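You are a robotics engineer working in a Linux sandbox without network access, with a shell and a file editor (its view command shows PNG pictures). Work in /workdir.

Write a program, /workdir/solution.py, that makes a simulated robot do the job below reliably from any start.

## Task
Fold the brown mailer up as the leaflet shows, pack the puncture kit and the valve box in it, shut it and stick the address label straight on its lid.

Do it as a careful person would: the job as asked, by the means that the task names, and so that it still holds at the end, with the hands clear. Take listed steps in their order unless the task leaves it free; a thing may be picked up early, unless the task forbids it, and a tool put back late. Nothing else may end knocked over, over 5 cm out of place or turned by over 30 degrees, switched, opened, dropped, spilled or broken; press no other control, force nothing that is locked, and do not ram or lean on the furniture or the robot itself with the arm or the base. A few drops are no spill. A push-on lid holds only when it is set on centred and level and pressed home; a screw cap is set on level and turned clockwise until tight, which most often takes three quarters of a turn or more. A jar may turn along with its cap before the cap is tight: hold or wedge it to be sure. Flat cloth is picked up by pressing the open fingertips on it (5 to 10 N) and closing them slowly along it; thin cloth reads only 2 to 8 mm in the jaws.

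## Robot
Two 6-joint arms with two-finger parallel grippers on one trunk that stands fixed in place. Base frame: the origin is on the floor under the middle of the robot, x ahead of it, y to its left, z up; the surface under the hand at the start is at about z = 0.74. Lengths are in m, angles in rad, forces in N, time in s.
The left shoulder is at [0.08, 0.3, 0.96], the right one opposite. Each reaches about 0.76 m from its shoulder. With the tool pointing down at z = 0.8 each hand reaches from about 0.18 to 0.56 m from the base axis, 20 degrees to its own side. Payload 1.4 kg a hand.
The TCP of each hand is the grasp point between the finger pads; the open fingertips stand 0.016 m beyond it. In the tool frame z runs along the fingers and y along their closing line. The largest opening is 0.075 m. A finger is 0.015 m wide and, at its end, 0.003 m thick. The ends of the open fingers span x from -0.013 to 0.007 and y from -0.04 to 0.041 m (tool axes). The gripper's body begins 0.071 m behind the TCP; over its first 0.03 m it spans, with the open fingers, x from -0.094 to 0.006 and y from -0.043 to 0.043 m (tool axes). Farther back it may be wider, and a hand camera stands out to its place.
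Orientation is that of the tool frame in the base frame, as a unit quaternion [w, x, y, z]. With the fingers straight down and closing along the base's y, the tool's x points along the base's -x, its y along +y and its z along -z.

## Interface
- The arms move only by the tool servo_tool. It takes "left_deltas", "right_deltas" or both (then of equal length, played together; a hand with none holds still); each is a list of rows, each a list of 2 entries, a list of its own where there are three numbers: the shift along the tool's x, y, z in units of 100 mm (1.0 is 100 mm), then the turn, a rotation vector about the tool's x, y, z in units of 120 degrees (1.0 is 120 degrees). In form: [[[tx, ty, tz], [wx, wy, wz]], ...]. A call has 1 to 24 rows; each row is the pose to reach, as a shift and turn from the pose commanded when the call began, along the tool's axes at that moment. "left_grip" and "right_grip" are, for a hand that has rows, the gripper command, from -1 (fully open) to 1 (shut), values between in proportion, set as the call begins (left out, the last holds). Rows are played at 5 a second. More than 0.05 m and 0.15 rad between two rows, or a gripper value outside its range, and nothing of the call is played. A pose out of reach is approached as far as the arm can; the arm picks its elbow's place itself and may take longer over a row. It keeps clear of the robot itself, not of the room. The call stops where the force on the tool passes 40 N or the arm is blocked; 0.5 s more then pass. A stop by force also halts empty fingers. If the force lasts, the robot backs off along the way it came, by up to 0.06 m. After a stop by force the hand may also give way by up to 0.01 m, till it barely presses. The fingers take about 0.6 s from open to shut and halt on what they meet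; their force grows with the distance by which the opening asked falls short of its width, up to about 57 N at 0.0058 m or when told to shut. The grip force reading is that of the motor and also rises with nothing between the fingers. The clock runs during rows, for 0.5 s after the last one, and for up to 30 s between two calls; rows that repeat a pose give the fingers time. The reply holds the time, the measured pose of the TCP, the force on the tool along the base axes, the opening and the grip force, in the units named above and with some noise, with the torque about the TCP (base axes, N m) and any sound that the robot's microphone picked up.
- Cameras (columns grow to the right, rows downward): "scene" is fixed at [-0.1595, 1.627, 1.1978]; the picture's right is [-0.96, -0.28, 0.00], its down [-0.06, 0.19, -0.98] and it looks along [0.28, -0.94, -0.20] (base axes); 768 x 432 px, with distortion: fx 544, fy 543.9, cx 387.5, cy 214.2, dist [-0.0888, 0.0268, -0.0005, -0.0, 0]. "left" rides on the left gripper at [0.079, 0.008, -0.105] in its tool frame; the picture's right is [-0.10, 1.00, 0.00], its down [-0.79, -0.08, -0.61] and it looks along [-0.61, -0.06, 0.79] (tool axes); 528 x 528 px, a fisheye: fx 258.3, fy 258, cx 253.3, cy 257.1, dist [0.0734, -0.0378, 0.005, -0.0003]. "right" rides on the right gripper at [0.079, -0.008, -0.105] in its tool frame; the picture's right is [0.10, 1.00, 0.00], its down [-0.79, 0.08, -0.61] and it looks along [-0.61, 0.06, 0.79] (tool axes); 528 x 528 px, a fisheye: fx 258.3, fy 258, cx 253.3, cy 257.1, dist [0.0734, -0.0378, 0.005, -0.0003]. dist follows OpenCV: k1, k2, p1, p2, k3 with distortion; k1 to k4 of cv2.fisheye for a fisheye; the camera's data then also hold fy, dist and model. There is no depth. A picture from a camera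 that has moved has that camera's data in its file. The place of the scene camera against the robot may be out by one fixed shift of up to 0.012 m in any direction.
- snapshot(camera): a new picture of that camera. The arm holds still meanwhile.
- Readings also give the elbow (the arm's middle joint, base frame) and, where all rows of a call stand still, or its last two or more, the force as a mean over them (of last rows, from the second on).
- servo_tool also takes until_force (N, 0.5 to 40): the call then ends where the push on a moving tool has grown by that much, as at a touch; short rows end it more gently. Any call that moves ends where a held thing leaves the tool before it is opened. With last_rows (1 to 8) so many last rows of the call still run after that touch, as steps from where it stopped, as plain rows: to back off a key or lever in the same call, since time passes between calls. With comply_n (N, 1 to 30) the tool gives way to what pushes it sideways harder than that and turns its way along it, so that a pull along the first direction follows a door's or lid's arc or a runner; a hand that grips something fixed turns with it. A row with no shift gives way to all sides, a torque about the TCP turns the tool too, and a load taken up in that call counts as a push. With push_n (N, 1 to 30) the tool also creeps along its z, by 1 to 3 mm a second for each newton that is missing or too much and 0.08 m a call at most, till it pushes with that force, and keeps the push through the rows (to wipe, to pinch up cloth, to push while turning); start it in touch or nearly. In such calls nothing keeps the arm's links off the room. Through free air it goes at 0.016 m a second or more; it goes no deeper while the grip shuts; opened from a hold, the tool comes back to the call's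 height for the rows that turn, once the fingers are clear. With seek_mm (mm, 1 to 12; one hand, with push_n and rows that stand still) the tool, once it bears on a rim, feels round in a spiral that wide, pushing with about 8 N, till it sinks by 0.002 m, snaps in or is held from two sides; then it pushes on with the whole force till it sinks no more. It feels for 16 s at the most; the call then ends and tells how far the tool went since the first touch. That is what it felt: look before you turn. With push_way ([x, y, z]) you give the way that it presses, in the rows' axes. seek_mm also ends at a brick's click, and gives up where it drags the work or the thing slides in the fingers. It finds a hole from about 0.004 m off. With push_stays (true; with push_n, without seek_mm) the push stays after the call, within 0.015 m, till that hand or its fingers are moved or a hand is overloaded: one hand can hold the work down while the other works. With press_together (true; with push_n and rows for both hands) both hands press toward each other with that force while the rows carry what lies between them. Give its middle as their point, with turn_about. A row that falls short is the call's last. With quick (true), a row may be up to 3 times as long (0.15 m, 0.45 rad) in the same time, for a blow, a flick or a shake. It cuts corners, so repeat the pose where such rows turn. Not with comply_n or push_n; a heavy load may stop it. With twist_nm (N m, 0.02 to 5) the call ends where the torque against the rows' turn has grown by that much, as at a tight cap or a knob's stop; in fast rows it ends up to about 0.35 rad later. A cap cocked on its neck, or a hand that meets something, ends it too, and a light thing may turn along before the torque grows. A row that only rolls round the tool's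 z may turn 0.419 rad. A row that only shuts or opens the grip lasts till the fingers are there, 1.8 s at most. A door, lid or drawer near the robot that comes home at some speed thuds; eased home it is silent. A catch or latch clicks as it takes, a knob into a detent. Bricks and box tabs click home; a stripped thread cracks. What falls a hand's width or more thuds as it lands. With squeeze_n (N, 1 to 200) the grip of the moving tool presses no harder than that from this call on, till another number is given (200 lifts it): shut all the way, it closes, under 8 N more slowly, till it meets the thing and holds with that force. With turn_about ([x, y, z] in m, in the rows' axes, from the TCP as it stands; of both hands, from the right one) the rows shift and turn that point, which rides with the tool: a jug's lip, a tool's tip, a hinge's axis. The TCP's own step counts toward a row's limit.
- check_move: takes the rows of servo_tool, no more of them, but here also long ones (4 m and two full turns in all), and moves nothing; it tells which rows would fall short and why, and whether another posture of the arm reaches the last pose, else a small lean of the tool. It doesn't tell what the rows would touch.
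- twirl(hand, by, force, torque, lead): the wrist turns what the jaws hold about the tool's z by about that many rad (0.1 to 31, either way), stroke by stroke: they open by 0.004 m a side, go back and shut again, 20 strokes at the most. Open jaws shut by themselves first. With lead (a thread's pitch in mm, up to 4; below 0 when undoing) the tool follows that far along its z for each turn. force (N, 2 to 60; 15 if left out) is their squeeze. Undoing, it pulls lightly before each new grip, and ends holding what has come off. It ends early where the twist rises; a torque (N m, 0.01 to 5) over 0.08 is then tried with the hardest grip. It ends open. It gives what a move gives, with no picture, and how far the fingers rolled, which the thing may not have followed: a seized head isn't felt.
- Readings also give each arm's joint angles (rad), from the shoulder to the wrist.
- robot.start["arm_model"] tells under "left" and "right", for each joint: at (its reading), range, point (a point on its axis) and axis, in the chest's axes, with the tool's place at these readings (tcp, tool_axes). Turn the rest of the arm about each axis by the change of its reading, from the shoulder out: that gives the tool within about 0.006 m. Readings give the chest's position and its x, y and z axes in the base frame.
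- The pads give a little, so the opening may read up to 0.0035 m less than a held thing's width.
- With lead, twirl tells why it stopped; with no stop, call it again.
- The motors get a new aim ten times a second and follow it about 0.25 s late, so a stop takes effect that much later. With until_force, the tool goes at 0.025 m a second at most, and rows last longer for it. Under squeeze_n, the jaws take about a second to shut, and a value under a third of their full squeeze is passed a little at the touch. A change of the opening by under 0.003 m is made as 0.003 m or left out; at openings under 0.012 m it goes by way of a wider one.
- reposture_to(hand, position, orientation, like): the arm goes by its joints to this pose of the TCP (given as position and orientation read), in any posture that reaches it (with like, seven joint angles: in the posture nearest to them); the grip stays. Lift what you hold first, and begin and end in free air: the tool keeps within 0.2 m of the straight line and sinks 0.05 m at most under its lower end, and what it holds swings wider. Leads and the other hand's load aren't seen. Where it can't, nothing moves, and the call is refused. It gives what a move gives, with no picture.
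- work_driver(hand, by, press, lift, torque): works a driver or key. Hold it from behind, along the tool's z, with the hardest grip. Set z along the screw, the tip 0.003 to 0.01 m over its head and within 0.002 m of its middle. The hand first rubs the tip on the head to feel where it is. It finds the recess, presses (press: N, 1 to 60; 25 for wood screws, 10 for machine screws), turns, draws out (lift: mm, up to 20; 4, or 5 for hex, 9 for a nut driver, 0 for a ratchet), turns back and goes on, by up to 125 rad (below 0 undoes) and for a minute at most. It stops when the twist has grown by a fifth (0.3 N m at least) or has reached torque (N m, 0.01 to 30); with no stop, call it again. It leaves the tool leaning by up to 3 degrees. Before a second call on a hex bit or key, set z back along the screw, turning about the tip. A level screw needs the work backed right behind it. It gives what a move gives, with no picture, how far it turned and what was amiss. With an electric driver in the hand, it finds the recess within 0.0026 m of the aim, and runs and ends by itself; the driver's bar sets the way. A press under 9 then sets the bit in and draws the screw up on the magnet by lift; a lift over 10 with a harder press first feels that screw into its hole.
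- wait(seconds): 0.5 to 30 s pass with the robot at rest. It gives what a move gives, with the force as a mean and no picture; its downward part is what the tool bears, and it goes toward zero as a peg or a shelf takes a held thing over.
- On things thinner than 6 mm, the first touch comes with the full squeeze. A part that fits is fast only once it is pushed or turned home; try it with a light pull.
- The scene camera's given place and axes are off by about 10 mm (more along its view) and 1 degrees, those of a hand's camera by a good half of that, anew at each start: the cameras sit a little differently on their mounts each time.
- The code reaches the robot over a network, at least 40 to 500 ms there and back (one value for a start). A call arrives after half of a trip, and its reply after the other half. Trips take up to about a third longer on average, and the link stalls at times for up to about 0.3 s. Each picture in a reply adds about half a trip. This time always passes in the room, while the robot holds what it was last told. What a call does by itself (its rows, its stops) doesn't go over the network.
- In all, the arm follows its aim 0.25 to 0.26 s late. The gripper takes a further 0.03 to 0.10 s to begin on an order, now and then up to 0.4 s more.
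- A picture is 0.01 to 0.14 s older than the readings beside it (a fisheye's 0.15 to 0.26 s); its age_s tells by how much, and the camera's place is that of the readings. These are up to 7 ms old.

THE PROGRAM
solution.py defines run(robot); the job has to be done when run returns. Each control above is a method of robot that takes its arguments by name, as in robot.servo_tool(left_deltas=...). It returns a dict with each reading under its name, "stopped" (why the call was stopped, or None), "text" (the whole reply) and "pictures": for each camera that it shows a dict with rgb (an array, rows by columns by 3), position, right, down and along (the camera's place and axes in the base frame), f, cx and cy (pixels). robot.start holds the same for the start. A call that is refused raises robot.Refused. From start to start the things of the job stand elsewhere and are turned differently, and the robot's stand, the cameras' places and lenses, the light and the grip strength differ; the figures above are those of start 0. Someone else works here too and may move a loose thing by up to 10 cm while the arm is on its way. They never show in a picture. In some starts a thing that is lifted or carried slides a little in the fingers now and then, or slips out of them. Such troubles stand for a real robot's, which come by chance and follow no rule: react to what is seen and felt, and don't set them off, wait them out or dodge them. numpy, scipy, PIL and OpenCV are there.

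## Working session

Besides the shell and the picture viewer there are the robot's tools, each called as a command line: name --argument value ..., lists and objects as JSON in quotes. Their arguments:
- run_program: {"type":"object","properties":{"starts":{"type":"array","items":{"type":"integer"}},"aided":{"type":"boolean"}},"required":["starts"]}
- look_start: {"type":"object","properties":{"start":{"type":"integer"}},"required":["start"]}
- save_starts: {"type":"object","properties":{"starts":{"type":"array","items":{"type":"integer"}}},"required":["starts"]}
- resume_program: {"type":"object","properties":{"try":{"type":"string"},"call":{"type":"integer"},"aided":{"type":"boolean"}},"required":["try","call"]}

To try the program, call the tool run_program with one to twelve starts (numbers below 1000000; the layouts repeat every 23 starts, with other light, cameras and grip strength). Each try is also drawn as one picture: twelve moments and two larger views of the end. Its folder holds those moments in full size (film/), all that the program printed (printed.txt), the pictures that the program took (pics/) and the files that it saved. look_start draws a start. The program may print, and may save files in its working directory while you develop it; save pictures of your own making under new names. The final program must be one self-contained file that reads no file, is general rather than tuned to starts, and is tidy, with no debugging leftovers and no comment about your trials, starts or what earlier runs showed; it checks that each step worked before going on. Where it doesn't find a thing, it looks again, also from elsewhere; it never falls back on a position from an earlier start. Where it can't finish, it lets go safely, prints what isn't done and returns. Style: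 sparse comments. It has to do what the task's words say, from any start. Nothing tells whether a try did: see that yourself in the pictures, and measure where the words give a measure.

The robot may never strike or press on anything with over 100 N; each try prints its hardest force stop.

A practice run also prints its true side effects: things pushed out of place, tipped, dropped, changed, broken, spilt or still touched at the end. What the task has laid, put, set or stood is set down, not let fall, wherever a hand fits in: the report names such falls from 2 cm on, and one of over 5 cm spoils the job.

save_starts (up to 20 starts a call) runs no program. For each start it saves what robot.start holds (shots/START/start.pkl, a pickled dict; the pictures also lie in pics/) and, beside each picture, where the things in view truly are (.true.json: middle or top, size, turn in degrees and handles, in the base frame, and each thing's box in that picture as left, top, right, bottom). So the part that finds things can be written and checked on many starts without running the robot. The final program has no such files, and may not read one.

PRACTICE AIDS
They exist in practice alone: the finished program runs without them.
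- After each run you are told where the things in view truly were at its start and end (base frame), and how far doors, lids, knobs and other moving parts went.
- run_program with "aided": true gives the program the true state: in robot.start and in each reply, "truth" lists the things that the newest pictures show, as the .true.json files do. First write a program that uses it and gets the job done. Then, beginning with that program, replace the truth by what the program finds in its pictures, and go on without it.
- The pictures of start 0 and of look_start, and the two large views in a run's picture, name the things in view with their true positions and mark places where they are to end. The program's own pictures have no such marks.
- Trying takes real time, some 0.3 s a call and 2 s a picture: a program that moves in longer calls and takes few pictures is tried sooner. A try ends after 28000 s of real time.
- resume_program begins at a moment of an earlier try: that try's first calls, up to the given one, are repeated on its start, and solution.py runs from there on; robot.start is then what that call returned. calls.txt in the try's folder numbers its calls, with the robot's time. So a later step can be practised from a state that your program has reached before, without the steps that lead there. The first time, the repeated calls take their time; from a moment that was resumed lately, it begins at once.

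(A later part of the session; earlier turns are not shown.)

run_program --starts '[47,49,50,52,53,54,55,58,61,62,65,71]' --aided true

```text
start 47: the program ran to its end; ended at 2197 s after 939 calls; force stops 0; side effects: none; picture: runs/085_start47/film.png
truly, at the start (base frame, m): brown mailer middle [0.332, -0.006, 0.741], turned -65.0 degrees; puncture kit middle [0.219, 0.388, 0.748], turned 50.0 degrees; brown mailer inside top [0.336, -0.005, 0.743], turned -65.0 degrees; valve box middle [0.376, 0.34, 0.748], turned 1.0 degrees; address label middle [0.356, -0.282, 0.815], turned -78.0 degrees; brown mailer front wall middle [0.252, -0.044, 0.741], turned to 0.0 degrees (shut 90.0, open 0.0); brown mailer right front ear middle [0.299, -0.141, 0.741], turned to -0.0 degrees (shut 90.0, open 0.0); brown mailer right outer wall middle [0.38, -0.107, 0.741], turned to 0.0 degrees (shut 90.0, open 0.0); brown mailer left inner wall middle [0.259, 0.149, 0.741], turned to 0.0 degrees (shut 90.0, open 0.0); brown mailer left front ear middle [0.207, 0.053, 0.741], turned to -0.0 degrees (shut 90.0, open 0.0); brown mailer left wall top middle [0.272, 0.122, 0.741], turned to 0.0 degrees (shut 90.0, open 0.0); brown mailer left outer wall middle [0.285, 0.094, 0.741], turned to 0.0 degrees (shut 90.0, open 0.0); brown mailer right wall top middle [0.393, -0.135, 0.741], turned to 0.0 degrees (shut 90.0, open 0.0); brown mailer left back ear middle [0.366, 0.128, 0.741], turned to 0.0 degrees (shut 90.0, open 0.0); brown mailer back wall middle [0.413, 0.032, 0.741], turned to -0.0 degrees (shut 90.0, open 0.0); brown mailer right inner wall middle [0.406, -0.162, 0.741], turned to 0.0 degrees (shut 90.0, open 0.0)
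truly, at the end (base frame, m): brown mailer inside top [0.393, 0.021, 0.743], turned -99.0 degrees; address label middle [0.389, 0.001, 0.796], turned -98.0 degrees; label feeder middle [0.381, -0.276, 0.777], turned -78.0 degrees; brown mailer left wall top middle [0.401, 0.101, 0.797], turned to 89.7 degrees (shut 90.0, open 0.0); brown mailer left front ear middle [0.367, 0.106, 0.768], turned to 89.5 degrees (shut 90.0, open 0.0); brown mailer left outer wall middle [0.402, 0.104, 0.769], turned to 89.5 degrees (shut 90.0, open 0.0); brown mailer left inner wall middle [0.401, 0.097, 0.77], turned to 89.6 degrees (shut 90.0, open 0.0); brown mailer left lid wing middle [0.399, 0.09, 0.774], turned to 96.7 degrees (shut 90.0, open 0.0); brown mailer right wall top middle [0.377, -0.058, 0.796], turned to 92.5 degrees (shut 90.0, open 0.0); brown mailer right front ear middle [0.343, -0.053, 0.768], turned to 89.5 degrees (shut 90.0, open 0.0); brown mailer right outer wall middle [0.377, -0.061, 0.769], turned to 89.5 degrees (shut 90.0, open 0.0); brown mailer right inner wall middle [0.378, -0.054, 0.769], turned to 86.7 degrees (shut 90.0, open 0.0); brown mailer right lid wing middle [0.378, -0.049, 0.774], turned to 92.3 degrees (shut 90.0, open 0.0); brown mailer front wall middle [0.328, 0.031, 0.769], turned to 89.4 degrees (shut 90.0, open 0.0); brown mailer tuck flap middle [0.331, 0.03, 0.768], turned to 88.4 degrees (shut 90.0, open 0.0); brown mailer lid middle [0.39, 0.021, 0.794], turned to 91.1 degrees (shut 90.0, open 0.0)
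truly, parts that move: brown mailer front wall turns from 90 (shut) to 0 (open) degrees: 0 at the start, 0 to 139.6 on the way, 89.4 at the end; brown mailer right front ear turns from 90 (shut) to 0 (open) degrees: -0 at the start, -10.4 to 153.2 on the way, 89.5 at the end; brown mailer right outer wall turns from 90 (shut) to 0 (open) degrees: 0 at the start, 0 to 90.5 on the way, 89.5 at the end; brown mailer left inner wall turns from 90 (shut) to 0 (open) degrees: 0 at the start, 0 to 106.9 on the way, 89.6 at the end; brown mailer left front ear turns from 90 (shut) to 0 (open) degrees: -0 at the start, -10.4 to 153.7 on the way, 89.5 at the end; brown mailer left wall top turns from 90 (shut) to 0 (open) degrees: 0 at the start, 0 to 99.4 on the way, 89.7 at the end; brown mailer left outer wall turns from 90 (shut) to 0 (open) degrees: 0 at the start, 0 to 90.5 on the way, 89.5 at the end; brown mailer right wall top turns from 90 (shut) to 0 (open) degrees: 0 at the start, 0 to 98.2 on the way, 92.5 at the end
trying again: snag stopped in row 5 (left hand): the held thing left the tool; the commanded pose is now the measured one
trying again: moved puncture kit
done 34 [] [20.3  3.9  0. ]

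start 49: the program ran to its end; ended at 2460 s after 989 calls; force stops 0; side effects: none; picture: runs/085_start49/film.png
truly, at the start (base frame, m): brown mailer middle [0.555, -0.011, 0.741], turned 70.0 degrees; puncture kit middle [0.244, 0.245, 0.748], turned 178.0 degrees; brown mailer inside top [0.551, -0.01, 0.743], turned 70.0 degrees; valve box middle [0.475, 0.223, 0.748], turned -49.0 degrees; address label middle [0.249, -0.426, 0.815], turned -81.0 degrees; brown mailer tuck flap middle [0.311, 0.078, 0.741], turned to -0.0 degrees (shut 90.0, open 0.0); brown mailer lid middle [0.389, 0.05, 0.741], turned to -0.0 degrees (shut 90.0, open 0.0); brown mailer right lid wing middle [0.42, 0.137, 0.741], turned to 0.0 degrees (shut 90.0, open 0.0); brown mailer left back ear middle [0.436, -0.082, 0.741], turned to 0.0 degrees (shut 90.0, open 0.0); brown mailer left lid wing middle [0.356, -0.036, 0.741], turned to 0.0 degrees (shut 90.0, open 0.0); brown mailer left inner wall middle [0.496, -0.173, 0.741], turned to 0.0 degrees (shut 90.0, open 0.0); brown mailer left wall top middle [0.506, -0.144, 0.741], turned to 0.0 degrees (shut 90.0, open 0.0); brown mailer left outer wall middle [0.517, -0.115, 0.741], turned to 0.0 degrees (shut 90.0, open 0.0); brown mailer back wall middle [0.471, 0.019, 0.741], turned to -0.0 degrees (shut 90.0, open 0.0); brown mailer right back ear middle [0.51, 0.12, 0.741], turned to 0.0 degrees (shut 90.0, open 0.0); label feeder middle [0.274, -0.422, 0.777], turned -81.0 degrees
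truly, at the end (base frame, m): brown mailer middle [0.366, 0.028, 0.741], turned -68.0 degrees; address label middle [0.375, 0.012, 0.796], turned -68.0 degrees; label feeder middle [0.274, -0.422, 0.777], turned -81.0 degrees; brown mailer left wall top middle [0.336, 0.102, 0.797], turned to 88.7 degrees (shut 90.0, open 0.0); brown mailer left outer wall middle [0.335, 0.105, 0.769], turned to 89.5 degrees (shut 90.0, open 0.0); brown mailer left inner wall middle [0.337, 0.099, 0.77], turned to 90.5 degrees (shut 90.0, open 0.0); brown mailer left lid wing middle [0.34, 0.092, 0.774], turned to 95.9 degrees (shut 90.0, open 0.0); brown mailer right wall top middle [0.397, -0.046, 0.797], turned to 82.9 degrees (shut 90.0, open 0.0); brown mailer lid middle [0.367, 0.028, 0.794], turned to 91.2 degrees (shut 90.0, open 0.0); brown mailer right outer wall middle [0.398, -0.049, 0.769], turned to 89.5 degrees (shut 90.0, open 0.0); brown mailer right inner wall middle [0.395, -0.043, 0.77], turned to 96.3 degrees (shut 90.0, open 0.0); brown mailer back wall middle [0.423, 0.051, 0.769], turned to 91.0 degrees (shut 90.0, open 0.0); brown mailer tuck flap middle [0.312, 0.006, 0.768], turned to 88.3 degrees (shut 90.0, open 0.0); brown mailer front wall middle [0.309, 0.004, 0.769], turned to 89.4 degrees (shut 90.0, open 0.0)
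truly, parts that move: brown mailer tuck flap turns from 90 (shut) to 0 (open) degrees: -0 at the start, -5 to 130.9 on the way, 88.3 at the end; brown mailer lid turns from 90 (shut) to 0 (open) degrees: -0 at the start, -9.3 to 91.5 on the way, 91.2 at the end; brown mailer right lid wing turns from 90 (shut) to 0 (open) degrees: 0 at the start, 0 to 157.2 on the way, 93.6 at the end; brown mailer left back ear turns from 90 (shut) to 0 (open) degrees: 0 at the start, -35.2 to 152.6 on the way, 89.5 at the end; brown mailer left lid wing turns from 90 (shut) to 0 (open) degrees: 0 at the start, -2.6 to 161.6 on the way, 95.9 at the end; brown mailer left inner wall turns from 90 (shut) to 0 (open) degrees: 0 at the start, 0 to 110 on the way, 90.5 at the end; brown mailer left wall top turns from 90 (shut) to 0 (open) degrees: 0 at the start, 0 to 98.4 on the way, 88.7 at the end; brown mailer left outer wall turns from 90 (shut) to 0 (open) degrees: 0 at the start, -0.1 to 90.5 on the way, 89.5 at the end
trying again: snag out of reach
trying again: snag out of reach
trying again: snag out of reach
done 36 [] [18.6  1.7  0. ]

start 50: the program ran to its end; ended at 2151 s after 915 calls; force stops 0; side effects: none; picture: runs/085_start50/film.png
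truly, at the start (base frame, m): brown mailer middle [0.343, 0.023, 0.741], turned -61.0 degrees; puncture kit middle [0.25, 0.323, 0.748], turned 49.0 degrees; brown mailer inside top [0.347, 0.025, 0.743], turned -61.0 degrees; valve box middle [0.397, 0.272, 0.748], turned -140.0 degrees; address label middle [0.462, -0.26, 0.815], turned -76.0 degrees; brown mailer front wall middle [0.266, -0.019, 0.741], turned to 0.0 degrees (shut 90.0, open 0.0); brown mailer right front ear middle [0.318, -0.113, 0.741], turned to -0.0 degrees (shut 90.0, open 0.0); brown mailer right outer wall middle [0.397, -0.074, 0.741], turned to 0.0 degrees (shut 90.0, open 0.0); brown mailer right wall top middle [0.412, -0.101, 0.741], turned to 0.0 degrees (shut 90.0, open 0.0); brown mailer left front ear middle [0.215, 0.075, 0.741], turned to -0.0 degrees (shut 90.0, open 0.0); brown mailer right inner wall middle [0.426, -0.127, 0.741], turned to 0.0 degrees (shut 90.0, open 0.0); brown mailer left outer wall middle [0.289, 0.121, 0.741], turned to 0.0 degrees (shut 90.0, open 0.0); brown mailer left inner wall middle [0.26, 0.174, 0.741], turned to 0.0 degrees (shut 90.0, open 0.0); brown mailer left back ear middle [0.368, 0.16, 0.741], turned to 0.0 degrees (shut 90.0, open 0.0); brown mailer back wall middle [0.421, 0.066, 0.741], turned to -0.0 degrees (shut 90.0, open 0.0); brown mailer left wall top middle [0.275, 0.148, 0.741], turned to 0.0 degrees (shut 90.0, open 0.0)
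truly, at the end (base frame, m): brown mailer middle [0.375, 0.031, 0.741], turned -96.0 degrees; brown mailer inside top [0.379, 0.031, 0.743], turned -96.0 degrees; address label middle [0.372, 0.017, 0.796], turned -96.0 degrees; label feeder middle [0.487, -0.254, 0.777], turned -76.0 degrees; brown mailer left wall top middle [0.384, 0.111, 0.797], turned to 85.2 degrees (shut 90.0, open 0.0); brown mailer left front ear middle [0.35, 0.115, 0.768], turned to 89.5 degrees (shut 90.0, open 0.0); brown mailer left outer wall middle [0.384, 0.114, 0.769], turned to 89.5 degrees (shut 90.0, open 0.0); brown mailer left inner wall middle [0.384, 0.107, 0.77], turned to 94.0 degrees (shut 90.0, open 0.0); brown mailer left lid wing middle [0.382, 0.101, 0.774], turned to 94.9 degrees (shut 90.0, open 0.0); brown mailer right wall top middle [0.366, -0.048, 0.796], turned to 92.6 degrees (shut 90.0, open 0.0); brown mailer right outer wall middle [0.366, -0.052, 0.769], turned to 89.5 degrees (shut 90.0, open 0.0); brown mailer right inner wall middle [0.367, -0.045, 0.769], turned to 86.7 degrees (shut 90.0, open 0.0); brown mailer right lid wing middle [0.367, -0.039, 0.774], turned to 94.8 degrees (shut 90.0, open 0.0); brown mailer front wall middle [0.314, 0.038, 0.769], turned to 89.3 degrees (shut 90.0, open 0.0); brown mailer tuck flap middle [0.317, 0.038, 0.768], turned to 88.5 degrees (shut 90.0, open 0.0); brown mailer lid middle [0.375, 0.031, 0.794], turned to 91.0 degrees (shut 90.0, open 0.0)
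truly, parts that move: brown mailer front wall turns from 90 (shut) to 0 (open) degrees: 0 at the start, 0 to 139.5 on the way, 89.3 at the end; brown mailer right front ear turns from 90 (shut) to 0 (open) degrees: -0 at the start, -10.2 to 157.4 on the way, 89.5 at the end; brown mailer right outer wall turns from 90 (shut) to 0 (open) degrees: 0 at the start, 0 to 90.5 on the way, 89.5 at the end; brown mailer right wall top turns from 90 (shut) to 0 (open) degrees: 0 at the start, -0.8 to 99.4 on the way, 92.6 at the end; brown mailer left front ear turns from 90 (shut) to 0 (open) degrees: -0 at the start, -10.2 to 150.4 on the way, 89.5 at the end; brown mailer right inner wall turns from 90 (shut) to 0 (open) degrees: 0 at the start, -0.6 to 110.3 on the way, 86.7 at the end; brown mailer left outer wall turns from 90 (shut) to 0 (open) degrees: 0 at the start, -0.6 to 90.5 on the way, 89.5 at the end; brown mailer left inner wall turns from 90 (shut) to 0 (open) degrees: 0 at the start, 0 to 104.9 on the way, 94 at the end
done 33 [] [13.9 -0.1 -0. ]

start 52: the program ran to its end; ended at 2334 s after 949 calls; force stops 0; side effects: none; picture: runs/085_start52/film.png
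truly, at the start (base frame, m): brown mailer middle [0.34, 0.121, 0.741], turned -109.0 degrees; puncture kit middle [0.359, 0.399, 0.748], turned -168.0 degrees; brown mailer inside top [0.344, 0.12, 0.743], turned -109.0 degrees; valve box middle [0.493, 0.376, 0.748], turned 126.0 degrees; address label middle [0.512, -0.208, 0.815], turned -69.0 degrees; brown mailer right wall top middle [0.294, -0.013, 0.741], turned to 0.0 degrees (shut 90.0, open 0.0); brown mailer right inner wall middle [0.285, -0.042, 0.741], turned to 0.0 degrees (shut 90.0, open 0.0); brown mailer right outer wall middle [0.304, 0.016, 0.741], turned to 0.0 degrees (shut 90.0, open 0.0); brown mailer right front ear middle [0.223, 0.048, 0.741], turned to -0.0 degrees (shut 90.0, open 0.0); brown mailer right back ear middle [0.389, -0.009, 0.741], turned to 0.0 degrees (shut 90.0, open 0.0); brown mailer left front ear middle [0.292, 0.251, 0.741], turned to -0.0 degrees (shut 90.0, open 0.0); brown mailer front wall middle [0.256, 0.15, 0.741], turned to 0.0 degrees (shut 90.0, open 0.0); brown mailer left wall top middle [0.386, 0.255, 0.741], turned to 0.0 degrees (shut 90.0, open 0.0); brown mailer left outer wall middle [0.376, 0.226, 0.741], turned to 0.0 degrees (shut 90.0, open 0.0); brown mailer left inner wall middle [0.396, 0.284, 0.741], turned to 0.0 degrees (shut 90.0, open 0.0); brown mailer back wall middle [0.425, 0.092, 0.741], turned to -0.0 degrees (shut 90.0, open 0.0)
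truly, at the end (base frame, m): brown mailer inside top [0.375, 0.013, 0.743], turned -100.0 degrees; address label middle [0.363, -0.003, 0.796], turned -99.0 degrees; brown mailer left wall top middle [0.385, 0.093, 0.797], turned to 88.3 degrees (shut 90.0, open 0.0); brown mailer left front ear middle [0.351, 0.098, 0.768], turned to 89.5 degrees (shut 90.0, open 0.0); brown mailer left outer wall middle [0.385, 0.096, 0.769], turned to 89.5 degrees (shut 90.0, open 0.0); brown mailer left inner wall middle [0.384, 0.089, 0.77], turned to 90.9 degrees (shut 90.0, open 0.0); brown mailer left lid wing middle [0.383, 0.084, 0.774], turned to 92.9 degrees (shut 90.0, open 0.0); brown mailer right wall top middle [0.358, -0.066, 0.796], turned to 92.5 degrees (shut 90.0, open 0.0); brown mailer right front ear middle [0.324, -0.06, 0.768], turned to 89.5 degrees (shut 90.0, open 0.0); brown mailer right outer wall middle [0.357, -0.069, 0.769], turned to 89.5 degrees (shut 90.0, open 0.0); brown mailer right inner wall middle [0.358, -0.062, 0.769], turned to 86.7 degrees (shut 90.0, open 0.0); brown mailer right lid wing middle [0.359, -0.056, 0.774], turned to 93.5 degrees (shut 90.0, open 0.0); brown mailer front wall middle [0.31, 0.024, 0.769], turned to 89.3 degrees (shut 90.0, open 0.0); brown mailer tuck flap middle [0.313, 0.023, 0.768], turned to 88.5 degrees (shut 90.0, open 0.0); brown mailer lid middle [0.372, 0.013, 0.794], turned to 91.1 degrees (shut 90.0, open 0.0); label feeder middle [0.536, -0.198, 0.777], turned -69.0 degrees
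truly, parts that move: brown mailer right wall top turns from 90 (shut) to 0 (open) degrees: 0 at the start, -0.2 to 98.4 on the way, 92.5 at the end; brown mailer right inner wall turns from 90 (shut) to 0 (open) degrees: 0 at the start, 0 to 110.7 on the way, 86.7 at the end; brown mailer right outer wall turns from 90 (shut) to 0 (open) degrees: 0 at the start, 0 to 90.5 on the way, 89.5 at the end; brown mailer right front ear turns from 90 (shut) to 0 (open) degrees: -0 at the start, -7.1 to 153.1 on the way, 89.5 at the end; brown mailer right back ear turns from 90 (shut) to 0 (open) degrees: 0 at the start, -61.3 to 152.8 on the way, 89.5 at the end; brown mailer left front ear turns from 90 (shut) to 0 (open) degrees: -0 at the start, -7.1 to 158.6 on the way, 89.5 at the end; brown mailer front wall turns from 90 (shut) to 0 (open) degrees: 0 at the start, 0 to 138 on the way, 89.3 at the end; brown mailer left wall top turns from 90 (shut) to 0 (open) degrees: 0 at the start, 0 to 98.5 on the way, 88.3 at the end
trying again: snag out of reach
done 36 [] [18.4 -5.2  0. ]

start 53: the program ran to its end; ended at 2343 s after 1007 calls; force stops 0; side effects: none; picture: runs/085_start53/film.png
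truly, at the start (base frame, m): brown mailer middle [0.558, 0.012, 0.741], turned 84.0 degrees; puncture kit middle [0.36, 0.245, 0.748], turned 126.0 degrees; brown mailer inside top [0.554, 0.013, 0.743], turned 84.0 degrees; valve box middle [0.373, 0.358, 0.748], turned 16.0 degrees; address label middle [0.298, -0.217, 0.815], turned -65.0 degrees; brown mailer tuck flap middle [0.3, 0.038, 0.741], turned to -0.0 degrees (shut 90.0, open 0.0); brown mailer left lid wing middle [0.372, -0.062, 0.741], turned to 0.0 degrees (shut 90.0, open 0.0); label feeder middle [0.321, -0.206, 0.777], turned -65.0 degrees; brown mailer right lid wing middle [0.39, 0.121, 0.741], turned to 0.0 degrees (shut 90.0, open 0.0); brown mailer lid middle [0.383, 0.029, 0.741], turned to -0.0 degrees (shut 90.0, open 0.0); brown mailer left back ear middle [0.461, -0.086, 0.741], turned to 0.0 degrees (shut 90.0, open 0.0); brown mailer right back ear middle [0.482, 0.127, 0.741], turned to 0.0 degrees (shut 90.0, open 0.0); brown mailer back wall middle [0.47, 0.021, 0.741], turned to -0.0 degrees (shut 90.0, open 0.0); brown mailer left outer wall middle [0.548, -0.098, 0.741], turned to 0.0 degrees (shut 90.0, open 0.0); brown mailer right outer wall middle [0.569, 0.123, 0.741], turned to 0.0 degrees (shut 90.0, open 0.0); brown mailer right wall top middle [0.572, 0.153, 0.741], turned to 0.0 degrees (shut 90.0, open 0.0)
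truly, at the end (base frame, m): brown mailer middle [0.378, 0.007, 0.741], turned -84.0 degrees; address label middle [0.379, -0.014, 0.796], turned -84.0 degrees; label feeder middle [0.321, -0.206, 0.777], turned -65.0 degrees; brown mailer left wall top middle [0.369, 0.087, 0.797], turned to 85.9 degrees (shut 90.0, open 0.0); brown mailer left outer wall middle [0.369, 0.09, 0.769], turned to 89.5 degrees (shut 90.0, open 0.0); brown mailer left inner wall middle [0.37, 0.083, 0.77], turned to 93.3 degrees (shut 90.0, open 0.0); brown mailer right wall top middle [0.386, -0.073, 0.796], turned to 92.6 degrees (shut 90.0, open 0.0); brown mailer left lid wing middle [0.37, 0.077, 0.774], turned to 93.1 degrees (shut 90.0, open 0.0); brown mailer right outer wall middle [0.387, -0.076, 0.769], turned to 89.5 degrees (shut 90.0, open 0.0); brown mailer right inner wall middle [0.386, -0.069, 0.769], turned to 86.6 degrees (shut 90.0, open 0.0); brown mailer right lid wing middle [0.385, -0.062, 0.774], turned to 97.7 degrees (shut 90.0, open 0.0); brown mailer lid middle [0.378, 0.007, 0.794], turned to 91.2 degrees (shut 90.0, open 0.0); brown mailer front wall middle [0.316, 0.0, 0.769], turned to 89.4 degrees (shut 90.0, open 0.0); brown mailer back wall middle [0.438, 0.013, 0.769], turned to 91.0 degrees (shut 90.0, open 0.0)
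truly, parts that move: brown mailer tuck flap turns from 90 (shut) to 0 (open) degrees: -0 at the start, -1.1 to 131.9 on the way, 88.3 at the end; brown mailer left lid wing turns from 90 (shut) to 0 (open) degrees: 0 at the start, -2.7 to 156.5 on the way, 93.1 at the end; brown mailer right lid wing turns from 90 (shut) to 0 (open) degrees: 0 at the start, 0 to 164.4 on the way, 97.7 at the end; brown mailer lid turns from 90 (shut) to 0 (open) degrees: -0 at the start, -2.7 to 91.5 on the way, 91.2 at the end; brown mailer left back ear turns from 90 (shut) to 0 (open) degrees: 0 at the start, -33 to 151 on the way, 89.5 at the end; brown mailer right back ear turns from 90 (shut) to 0 (open) degrees: 0 at the start, -33 to 153.3 on the way, 89.5 at the end; brown mailer back wall turns from 90 (shut) to 0 (open) degrees: -0 at the start, -0 to 149.1 on the way, 91 at the end; brown mailer left outer wall turns from 90 (shut) to 0 (open) degrees: 0 at the start, 0 to 90.5 on the way, 89.5 at the end
done 36 [] [21.7 -0.9  0. ]

start 54: the program ran to its end; ended at 2347 s after 930 calls; force stops 0; side effects: none; picture: runs/085_start54/film.png
truly, at the start (base frame, m): brown mailer middle [0.364, 0.071, 0.741], turned -108.0 degrees; puncture kit middle [0.308, 0.434, 0.748], turned -42.0 degrees; brown mailer inside top [0.368, 0.07, 0.743], turned -108.0 degrees; valve box middle [0.32, 0.325, 0.748], turned -172.0 degrees; address label middle [0.325, -0.232, 0.815], turned -127.0 degrees; brown mailer right front ear middle [0.247, -0.003, 0.741], turned to -0.0 degrees (shut 90.0, open 0.0); brown mailer right outer wall middle [0.329, -0.034, 0.741], turned to 0.0 degrees (shut 90.0, open 0.0); brown mailer right wall top middle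 [0.32, -0.064, 0.741], turned to 0.0 degrees (shut 90.0, open 0.0); brown mailer right inner wall middle [0.311, -0.092, 0.741], turned to 0.0 degrees (shut 90.0, open 0.0); brown mailer front wall middle [0.279, 0.099, 0.741], turned to 0.0 degrees (shut 90.0, open 0.0); brown mailer right back ear middle [0.414, -0.058, 0.741], turned to 0.0 degrees (shut 90.0, open 0.0); brown mailer left front ear middle [0.313, 0.2, 0.741], turned to -0.0 degrees (shut 90.0, open 0.0); brown mailer back wall middle [0.449, 0.044, 0.741], turned to -0.0 degrees (shut 90.0, open 0.0); brown mailer left inner wall middle [0.417, 0.235, 0.741], turned to 0.0 degrees (shut 90.0, open 0.0); label feeder middle [0.345, -0.247, 0.777], turned -127.0 degrees; brown mailer left wall top middle [0.408, 0.206, 0.741], turned to 0.0 degrees (shut 90.0, open 0.0)
truly, at the end (base frame, m): address label middle [0.388, 0.001, 0.796], turned -75.0 degrees; label feeder middle [0.345, -0.247, 0.777], turned -127.0 degrees; brown mailer left wall top middle [0.36, 0.097, 0.797], turned to 83.0 degrees (shut 90.0, open 0.0); brown mailer left outer wall middle [0.359, 0.1, 0.769], turned to 89.5 degrees (shut 90.0, open 0.0); brown mailer left inner wall middle [0.361, 0.093, 0.77], turned to 96.2 degrees (shut 90.0, open 0.0); brown mailer left lid wing middle [0.363, 0.087, 0.774], turned to 96.5 degrees (shut 90.0, open 0.0); brown mailer right wall top middle [0.403, -0.058, 0.796], turned to 92.6 degrees (shut 90.0, open 0.0); brown mailer right outer wall middle [0.403, -0.061, 0.769], turned to 89.5 degrees (shut 90.0, open 0.0); brown mailer right lid wing middle [0.4, -0.05, 0.774], turned to 89.7 degrees (shut 90.0, open 0.0); brown mailer right inner wall middle [0.402, -0.054, 0.769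], turned to 86.7 degrees (shut 90.0, open 0.0); brown mailer lid middle [0.382, 0.02, 0.794], turned to 91.2 degrees (shut 90.0, open 0.0); brown mailer front wall middle [0.322, 0.003, 0.769], turned to 89.4 degrees (shut 90.0, open 0.0); brown mailer back wall middle [0.44, 0.036, 0.769], turned to 91.0 degrees (shut 90.0, open 0.0)
truly, parts that move: brown mailer right front ear turns from 90 (shut) to 0 (open) degrees: -0 at the start, -7.6 to 158.8 on the way, 89.5 at the end; brown mailer right outer wall turns from 90 (shut) to 0 (open) degrees: 0 at the start, 0 to 90.5 on the way, 89.5 at the end; brown mailer right wall top turns from 90 (shut) to 0 (open) degrees: 0 at the start, -0.3 to 98.9 on the way, 92.6 at the end; brown mailer right inner wall turns from 90 (shut) to 0 (open) degrees: 0 at the start, -0.1 to 109.9 on the way, 86.7 at the end; brown mailer front wall turns from 90 (shut) to 0 (open) degrees: 0 at the start, 0 to 138.3 on the way, 89.4 at the end; brown mailer right back ear turns from 90 (shut) to 0 (open) degrees: 0 at the start, -41.4 to 150.7 on the way, 89.5 at the end; brown mailer left front ear turns from 90 (shut) to 0 (open) degrees: -0 at the start, -8.2 to 167.6 on the way, 89.5 at the end; brown mailer back wall turns from 90 (shut) to 0 (open) degrees: -0 at the start, -0 to 160.6 on the way, 91 at the end
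done 35 [] [17.6  2.8 -0. ]

start 55: the program ran to its end; ended at 2475 s after 916 calls; force stops 0; side effects: none; picture: runs/085_start55/film.png
truly, at the start (base frame, m): brown mailer middle [0.564, 0.148, 0.741], turned 114.0 degrees; puncture kit middle [0.398, 0.388, 0.748], turned -67.0 degrees; brown mailer inside top [0.56, 0.147, 0.743], turned 114.0 degrees; valve box middle [0.608, 0.394, 0.748], turned 19.0 degrees; address label middle [0.525, -0.194, 0.815], turned -80.0 degrees; brown mailer tuck flap middle [0.327, 0.041, 0.741], turned to -0.0 degrees (shut 90.0, open 0.0); brown mailer lid middle [0.403, 0.076, 0.741], turned to 0.0 degrees (shut 90.0, open 0.0); brown mailer left lid wing middle [0.439, -0.009, 0.741], turned to 0.0 degrees (shut 90.0, open 0.0); brown mailer right lid wing middle [0.363, 0.159, 0.741], turned to 0.0 degrees (shut 90.0, open 0.0); brown mailer right back ear middle [0.44, 0.21, 0.741], turned to 0.0 degrees (shut 90.0, open 0.0); brown mailer right inner wall middle [0.493, 0.305, 0.741], turned to 0.0 degrees (shut 90.0, open 0.0); brown mailer right wall top middle [0.505, 0.278, 0.741], turned to 0.0 degrees (shut 90.0, open 0.0); brown mailer back wall middle [0.482, 0.112, 0.741], turned to 0.0 degrees (shut 90.0, open 0.0); brown mailer right outer wall middle [0.518, 0.25, 0.741], turned to 0.0 degrees (shut 90.0, open 0.0); brown mailer left back ear middle [0.528, 0.015, 0.741], turned to 0.0 degrees (shut 90.0, open 0.0); brown mailer right front ear middle [0.6, 0.282, 0.741], turned to -0.0 degrees (shut 90.0, open 0.0)
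truly, at the end (base frame, m): brown mailer middle [0.434, 0.04, 0.741], turned -118.0 degrees; brown mailer inside top [0.438, 0.038, 0.743], turned -118.0 degrees; address label middle [0.428, 0.024, 0.796], turned -118.0 degrees; brown mailer left front ear middle [0.442, 0.127, 0.768], turned to 89.5 degrees (shut 90.0, open 0.0); brown mailer left wall top middle [0.472, 0.111, 0.796], turned to 93.6 degrees (shut 90.0, open 0.0); brown mailer front wall middle [0.38, 0.07, 0.769], turned to 89.5 degrees (shut 90.0, open 0.0); brown mailer tuck flap middle [0.383, 0.068, 0.768], turned to 88.0 degrees (shut 90.0, open 0.0); brown mailer left outer wall middle [0.474, 0.114, 0.769], turned to 89.5 degrees (shut 90.0, open 0.0); brown mailer left lid wing middle [0.467, 0.101, 0.774], turned to 99.8 degrees (shut 90.0, open 0.0); brown mailer left inner wall middle [0.47, 0.107, 0.769], turned to 85.7 degrees (shut 90.0, open 0.0); brown mailer right wall top middle [0.396, -0.03, 0.796], turned to 92.5 degrees (shut 90.0, open 0.0); label feeder middle [0.551, -0.189, 0.777], turned -80.0 degrees; brown mailer lid middle [0.435, 0.04, 0.794], turned to 91.5 degrees (shut 90.0, open 0.0); brown mailer right outer wall middle [0.394, -0.033, 0.769], turned to 89.5 degrees (shut 90.0, open 0.0); brown mailer right inner wall middle [0.398, -0.027, 0.769], turned to 86.7 degrees (shut 90.0, open 0.0); brown mailer right lid wing middle [0.4, -0.023, 0.774], turned to 90.8 degrees (shut 90.0, open 0.0)
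truly, parts that move: brown mailer tuck flap turns from 90 (shut) to 0 (open) degrees: -0 at the start, -6.8 to 117 on the way, 88 at the end; brown mailer lid turns from 90 (shut) to 0 (open) degrees: 0 at the start, -1.9 to 91.5 on the way, 91.5 at the end; brown mailer left lid wing turns from 90 (shut) to 0 (open) degrees: 0 at the start, 0 to 167.6 on the way, 99.8 at the end; brown mailer right lid wing turns from 90 (shut) to 0 (open) degrees: 0 at the start, 0 to 152.5 on the way, 90.8 at the end; brown mailer right back ear turns from 90 (shut) to 0 (open) degrees: 0 at the start, -65.2 to 153 on the way, 89.5 at the end; brown mailer right inner wall turns from 90 (shut) to 0 (open) degrees: 0 at the start, -0.3 to 111.2 on the way, 86.7 at the end; brown mailer right wall top turns from 90 (shut) to 0 (open) degrees: 0 at the start, -0.6 to 98.1 on the way, 92.5 at the end; brown mailer back wall turns from 90 (shut) to 0 (open) degrees: 0 at the start, 0 to 158.2 on the way, 90.7 at the end
done 32 [] [16.4  1.8 -0. ]

start 58: the program ran to its end; ended at 2223 s after 915 calls; force stops 0; side effects: none; picture: runs/085_start58/film.png
truly, at the start (base frame, m): brown mailer middle [0.483, -0.093, 0.741], turned 126.0 degrees; puncture kit middle [0.377, 0.338, 0.748], turned -10.0 degrees; brown mailer inside top [0.479, -0.095, 0.743], turned 126.0 degrees; valve box middle [0.422, 0.185, 0.748], turned 121.0 degrees; address label middle [0.369, -0.426, 0.815], turned -92.0 degrees; brown mailer lid middle [0.34, -0.197, 0.741], turned to -0.0 degrees (shut 90.0, open 0.0); brown mailer tuck flap middle [0.272, -0.246, 0.741], turned to -0.0 degrees (shut 90.0, open 0.0); brown mailer back wall middle [0.411, -0.146, 0.741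], turned to -0.0 degrees (shut 90.0, open 0.0); brown mailer right lid wing middle [0.284, -0.124, 0.741], turned to 0.0 degrees (shut 90.0, open 0.0); brown mailer left lid wing middle [0.393, -0.272, 0.741], turned to 0.0 degrees (shut 90.0, open 0.0); brown mailer right back ear middle [0.349, -0.058, 0.741], turned to 0.0 degrees (shut 90.0, open 0.0); brown mailer left back ear middle [0.475, -0.231, 0.741], turned to 0.0 degrees (shut 90.0, open 0.0); label feeder middle [0.395, -0.427, 0.777], turned -92.0 degrees; brown mailer right outer wall middle [0.417, -0.003, 0.741], turned to 0.0 degrees (shut 90.0, open 0.0); brown mailer left outer wall middle [0.548, -0.183, 0.741], turned to 0.0 degrees (shut 90.0, open 0.0); brown mailer right wall top middle [0.399, 0.022, 0.741], turned to 0.0 degrees (shut 90.0, open 0.0)
truly, at the end (base frame, m): brown mailer middle [0.371, 0.015, 0.741], turned -83.0 degrees; address label middle [0.374, 0.0, 0.796], turned -82.0 degrees; label feeder middle [0.395, -0.427, 0.777], turned -92.0 degrees; brown mailer left wall top middle [0.361, 0.095, 0.797], turned to 85.8 degrees (shut 90.0, open 0.0); brown mailer left outer wall middle [0.361, 0.098, 0.769], turned to 89.5 degrees (shut 90.0, open 0.0); brown mailer left inner wall middle [0.362, 0.091, 0.77], turned to 93.5 degrees (shut 90.0, open 0.0); brown mailer left lid wing middle [0.362, 0.085, 0.774], turned to 95.2 degrees (shut 90.0, open 0.0); brown mailer right wall top middle [0.381, -0.064, 0.797], turned to 81.9 degrees (shut 90.0, open 0.0); brown mailer right outer wall middle [0.382, -0.068, 0.769], turned to 89.5 degrees (shut 90.0, open 0.0); brown mailer right inner wall middle [0.381, -0.061, 0.77], turned to 97.3 degrees (shut 90.0, open 0.0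); brown mailer right lid wing middle [0.379, -0.054, 0.774], turned to 95.8 degrees (shut 90.0, open 0.0); brown mailer lid middle [0.372, 0.015, 0.794], turned to 91.1 degrees (shut 90.0, open 0.0); brown mailer front wall middle [0.31, 0.008, 0.769], turned to 89.3 degrees (shut 90.0, open 0.0); brown mailer back wall middle [0.432, 0.023, 0.769], turned to 91.1 degrees (shut 90.0, open 0.0)
truly, parts that move: brown mailer lid turns from 90 (shut) to 0 (open) degrees: -0 at the start, -2.5 to 91.5 on the way, 91.1 at the end; brown mailer tuck flap turns from 90 (shut) to 0 (open) degrees: -0 at the start, -6.9 to 133.9 on the way, 88.4 at the end; brown mailer back wall turns from 90 (shut) to 0 (open) degrees: -0 at the start, -0 to 148.9 on the way, 91.1 at the end; brown mailer right lid wing turns from 90 (shut) to 0 (open) degrees: 0 at the start, 0 to 161.4 on the way, 95.8 at the end; brown mailer left lid wing turns from 90 (shut) to 0 (open) degrees: 0 at the start, 0 to 160.7 on the way, 95.2 at the end; brown mailer right back ear turns from 90 (shut) to 0 (open) degrees: 0 at the start, -32.4 to 155.8 on the way, 89.5 at the end; brown mailer left back ear turns from 90 (shut) to 0 (open) degrees: 0 at the start, -32.4 to 149.4 on the way, 89.5 at the end; brown mailer right outer wall turns from 90 (shut) to 0 (open) degrees: 0 at the start, -0.1 to 90.5 on the way, 89.5 at the end
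done 33 [] [14.   1.1 -0. ]

start 61: the program ran to its end; ended at 2250 s after 911 calls; force stops 0; side effects: none; picture: runs/085_start61/film.png
truly, at the start (base frame, m): brown mailer middle [0.442, 0.047, 0.741], turned -153.0 degrees; puncture kit middle [0.387, 0.247, 0.748], turned -8.0 degrees; brown mailer inside top [0.443, 0.043, 0.743], turned -153.0 degrees; valve box middle [0.505, 0.301, 0.748], turned 96.0 degrees; address label middle [0.325, -0.212, 0.815], turned -91.0 degrees; brown mailer right inner wall middle [0.288, -0.032, 0.741], turned to 0.0 degrees (shut 90.0, open 0.0); brown mailer right wall top middle [0.315, -0.018, 0.741], turned to 0.0 degrees (shut 90.0, open 0.0); brown mailer right outer wall middle [0.343, -0.004, 0.741], turned to 0.0 degrees (shut 90.0, open 0.0); brown mailer right back ear middle [0.386, -0.08, 0.741], turned to 0.0 degrees (shut 90.0, open 0.0); label feeder middle [0.351, -0.212, 0.777], turned -91.0 degrees; brown mailer right front ear middle [0.306, 0.076, 0.741], turned to -0.0 degrees (shut 90.0, open 0.0); brown mailer front wall middle [0.401, 0.126, 0.741], turned to 0.0 degrees (shut 90.0, open 0.0); brown mailer right lid wing middle [0.44, -0.154, 0.741], turned to 0.0 degrees (shut 90.0, open 0.0); brown mailer left front ear middle [0.497, 0.174, 0.741], turned to -0.0 degrees (shut 90.0, open 0.0); brown mailer back wall middle [0.482, -0.033, 0.741], turned to -0.0 degrees (shut 90.0, open 0.0); brown mailer lid middle [0.522, -0.111, 0.741], turned to -0.0 degrees (shut 90.0, open 0.0)
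truly, at the end (base frame, m): brown mailer inside top [0.398, 0.028, 0.743], turned -119.0 degrees; address label middle [0.387, 0.017, 0.796], turned -119.0 degrees; label feeder middle [0.351, -0.212, 0.777], turned -91.0 degrees; brown mailer left front ear middle [0.403, 0.117, 0.768], turned to 89.5 degrees (shut 90.0, open 0.0); brown mailer left wall top middle [0.433, 0.1, 0.797], turned to 89.4 degrees (shut 90.0, open 0.0); brown mailer right wall top middle [0.356, -0.04, 0.796], turned to 92.5 degrees (shut 90.0, open 0.0); brown mailer left outer wall middle [0.435, 0.103, 0.769], turned to 89.5 degrees (shut 90.0, open 0.0); brown mailer front wall middle [0.34, 0.06, 0.769], turned to 89.4 degrees (shut 90.0, open 0.0); brown mailer left inner wall middle [0.431, 0.097, 0.77], turned to 89.9 degrees (shut 90.0, open 0.0); brown mailer left lid wing middle [0.427, 0.09, 0.774], turned to 101.9 degrees (shut 90.0, open 0.0); brown mailer tuck flap middle [0.343, 0.058, 0.768], turned to 88.0 degrees (shut 90.0, open 0.0); brown mailer right outer wall middle [0.354, -0.043, 0.769], turned to 89.5 degrees (shut 90.0, open 0.0); brown mailer right inner wall middle [0.358, -0.037, 0.769], turned to 86.7 degrees (shut 90.0, open 0.0); brown mailer right lid wing middle [0.361, -0.031, 0.774], turned to 96.4 degrees (shut 90.0, open 0.0); brown mailer right front ear middle [0.326, -0.024, 0.768], turned to 89.5 degrees (shut 90.0, open 0.0); brown mailer lid middle [0.395, 0.03, 0.794], turned to 91.5 degrees (shut 90.0, open 0.0)
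truly, parts that move: brown mailer right inner wall turns from 90 (shut) to 0 (open) degrees: 0 at the start, -0.1 to 110.2 on the way, 86.7 at the end; brown mailer right wall top turns from 90 (shut) to 0 (open) degrees: 0 at the start, 0 to 97.8 on the way, 92.5 at the end; brown mailer right outer wall turns from 90 (shut) to 0 (open) degrees: 0 at the start, -0.2 to 90.5 on the way, 89.5 at the end; brown mailer right back ear turns from 90 (shut) to 0 (open) degrees: 0 at the start, -58 to 154.2 on the way, 89.5 at the end; brown mailer right front ear turns from 90 (shut) to 0 (open) degrees: -0 at the start, -8.1 to 154.5 on the way, 89.5 at the end; brown mailer front wall turns from 90 (shut) to 0 (open) degrees: 0 at the start, 0 to 138.5 on the way, 89.4 at the end; brown mailer right lid wing turns from 90 (shut) to 0 (open) degrees: 0 at the start, 0 to 161.7 on the way, 96.4 at the end; brown mailer left front ear turns from 90 (shut) to 0 (open) degrees: -0 at the start, -8.1 to 151.6 on the way, 89.5 at the end
done 33 [] [15.7 -0.6 -0. ]

start 62: the program ran to its end; ended at 2032 s after 779 calls; force stops 0; side effects: none; picture: runs/085_start62/film.png
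truly, at the start (base frame, m): brown mailer middle [0.462, -0.029, 0.741], turned -147.0 degrees; puncture kit middle [0.288, 0.214, 0.748], turned -99.0 degrees; brown mailer inside top [0.464, -0.032, 0.743], turned -147.0 degrees; valve box middle [0.39, 0.232, 0.748], turned 23.0 degrees; address label middle [0.511, -0.396, 0.815], turned -62.0 degrees; brown mailer right inner wall middle [0.318, -0.123, 0.741], turned to 0.0 degrees (shut 90.0, open 0.0); brown mailer right back ear middle [0.421, -0.161, 0.741], turned to 0.0 degrees (shut 90.0, open 0.0); brown mailer right wall top middle [0.344, -0.107, 0.741], turned to 0.0 degrees (shut 90.0, open 0.0); brown mailer right outer wall middle [0.369, -0.09, 0.741], turned to 0.0 degrees (shut 90.0, open 0.0); brown mailer right lid wing middle [0.483, -0.228, 0.741], turned to 0.0 degrees (shut 90.0, open 0.0); brown mailer front wall middle [0.414, 0.045, 0.741], turned to 0.0 degrees (shut 90.0, open 0.0); brown mailer right front ear middle [0.324, -0.014, 0.741], turned to -0.0 degrees (shut 90.0, open 0.0); brown mailer back wall middle [0.511, -0.103, 0.741], turned to -0.0 degrees (shut 90.0, open 0.0); brown mailer lid middle [0.559, -0.176, 0.741], turned to -0.0 degrees (shut 90.0, open 0.0); brown mailer left front ear middle [0.504, 0.103, 0.741], turned to -0.0 degrees (shut 90.0, open 0.0); label feeder middle [0.534, -0.384, 0.777], turned -62.0 degrees
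truly, at the end (base frame, m): brown mailer middle [0.404, -0.141, 0.741], turned -37.0 degrees; brown mailer inside top [0.406, -0.138, 0.743], turned -37.0 degrees; address label middle [0.422, -0.149, 0.796], turned -38.0 degrees; brown mailer front wall middle [0.367, -0.191, 0.769], turned to 89.4 degrees (shut 90.0, open 0.0); brown mailer lid middle [0.404, -0.141, 0.794], turned to 91.2 degrees (shut 90.0, open 0.0); brown mailer right wall top middle [0.468, -0.19, 0.797], turned to 83.3 degrees (shut 90.0, open 0.0); brown mailer left wall top middle [0.34, -0.093, 0.797], turned to 85.1 degrees (shut 90.0, open 0.0); brown mailer right lid wing middle [0.46, -0.184, 0.774], turned to 93.7 degrees (shut 90.0, open 0.0); brown mailer right inner wall middle [0.465, -0.187, 0.77], turned to 95.9 degrees (shut 90.0, open 0.0); brown mailer right outer wall middle [0.47, -0.192, 0.769], turned to 89.5 degrees (shut 90.0, open 0.0); brown mailer left lid wing middle [0.349, -0.1, 0.774], turned to 99.2 degrees (shut 90.0, open 0.0); brown mailer left inner wall middle [0.343, -0.095, 0.77], turned to 94.1 degrees (shut 90.0, open 0.0); brown mailer left outer wall middle [0.337, -0.091, 0.769], turned to 89.5 degrees (shut 90.0, open 0.0); label feeder middle [0.534, -0.384, 0.777], turned -62.0 degrees; brown mailer left back ear middle [0.36, -0.066, 0.767], turned to 89.5 degrees (shut 90.0, open 0.0); brown mailer back wall middle [0.441, -0.093, 0.769], turned to 91.0 degrees (shut 90.0, open 0.0)
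truly, parts that move: brown mailer right inner wall turns from 90 (shut) to 0 (open) degrees: 0 at the start, 0 to 109.9 on the way, 95.9 at the end; brown mailer right back ear turns from 90 (shut) to 0 (open) degrees: 0 at the start, -43.4 to 150.2 on the way, 89.5 at the end; brown mailer right wall top turns from 90 (shut) to 0 (open) degrees: 0 at the start, 0 to 98.6 on the way, 83.3 at the end; brown mailer right outer wall turns from 90 (shut) to 0 (open) degrees: 0 at the start, 0 to 90.5 on the way, 89.5 at the end; brown mailer right lid wing turns from 90 (shut) to 0 (open) degrees: 0 at the start, 0 to 157.7 on the way, 93.7 at the end; brown mailer front wall turns from 90 (shut) to 0 (open) degrees: 0 at the start, 0 to 137 on the way, 89.4 at the end; brown mailer right front ear turns from 90 (shut) to 0 (open) degrees: -0 at the start, -4.9 to 154.4 on the way, 89.5 at the end; brown mailer back wall turns from 90 (shut) to 0 (open) degrees: -0 at the start, -0 to 151.9 on the way, 91 at the end
done 27 [] [18.9  5.4 -0. ]

start 65: the program ran to its end; ended at 2481 s after 921 calls; force stops 0; side effects: spares box right inner is still touched; picture: runs/085_start65/film.png
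truly, at the start (base frame, m): brown mailer middle [0.457, 0.023, 0.741], turned 153.0 degrees; puncture kit middle [0.224, 0.216, 0.748], turned 170.0 degrees; brown mailer inside top [0.455, 0.02, 0.743], turned 153.0 degrees; valve box middle [0.263, 0.34, 0.748], turned -77.0 degrees; address label middle [0.317, -0.369, 0.815], turned -106.0 degrees; brown mailer right lid wing middle [0.295, -0.095, 0.741], turned to 0.0 degrees (shut 90.0, open 0.0); brown mailer lid middle [0.378, -0.135, 0.741], turned to -0.0 degrees (shut 90.0, open 0.0); brown mailer right front ear middle [0.4, 0.149, 0.741], turned to -0.0 degrees (shut 90.0, open 0.0); brown mailer tuck flap middle [0.341, -0.21, 0.741], turned to -0.0 degrees (shut 90.0, open 0.0); brown mailer right inner wall middle [0.303, 0.1, 0.741], turned to 0.0 degrees (shut 90.0, open 0.0); brown mailer right wall top middle [0.33, 0.086, 0.741], turned to 0.0 degrees (shut 90.0, open 0.0); brown mailer right back ear middle [0.322, -0.008, 0.741], turned to 0.0 degrees (shut 90.0, open 0.0); brown mailer back wall middle [0.417, -0.057, 0.741], turned to -0.0 degrees (shut 90.0, open 0.0); brown mailer right outer wall middle [0.358, 0.073, 0.741], turned to 0.0 degrees (shut 90.0, open 0.0); brown mailer left lid wing middle [0.46, -0.177, 0.741], turned to 0.0 degrees (shut 90.0, open 0.0); brown mailer front wall middle [0.497, 0.102, 0.741], turned to 0.0 degrees (shut 90.0, open 0.0)
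truly, at the end (base frame, m): brown mailer middle [0.372, 0.04, 0.843], turned -23.0 degrees; puncture kit middle [0.358, 0.47, 0.748], turned -173.0 degrees; brown mailer inside top [0.372, 0.044, 0.845], turned -23.0 degrees; valve box middle [0.263, 0.34, 0.748], turned -77.0 degrees; address label middle [0.317, -0.369, 0.815], turned -106.0 degrees; brown mailer right wall top middle [0.441, -0.002, 0.947], turned to -1.3 degrees (shut 90.0, open 0.0); brown mailer right outer wall middle [0.438, 0.006, 0.917], turned to 43.8 degrees (shut 90.0, open 0.0); brown mailer right inner wall middle [0.432, -0.006, 0.975], turned to 30.2 degrees (shut 90.0, open 0.0); brown mailer right front ear middle [0.4, -0.028, 0.904], turned to 92.5 degrees (shut 90.0, open 0.0); brown mailer right back ear middle [0.423, 0.052, 0.925], turned to 84.2 degrees (shut 90.0, open 0.0); brown mailer right lid wing middle [0.379, 0.08, 1.0], turned to 54.3 degrees (shut 90.0, open 0.0); brown mailer front wall middle [0.34, -0.028, 0.847], turned to 70.9 degrees (shut 90.0, open 0.0); brown mailer back wall middle [0.371, 0.104, 0.879], turned to 75.3 degrees (shut 90.0, open 0.0); brown mailer lid middle [0.324, 0.122, 0.951], turned to -0.8 degrees (shut 90.0, open 0.0); brown mailer tuck flap middle [0.279, 0.14, 1.019], turned to -1.4 degrees (shut 90.0, open 0.0); brown mailer left lid wing middle [0.253, 0.152, 0.899], turned to 0.5 degrees (shut 90.0, open 0.0)
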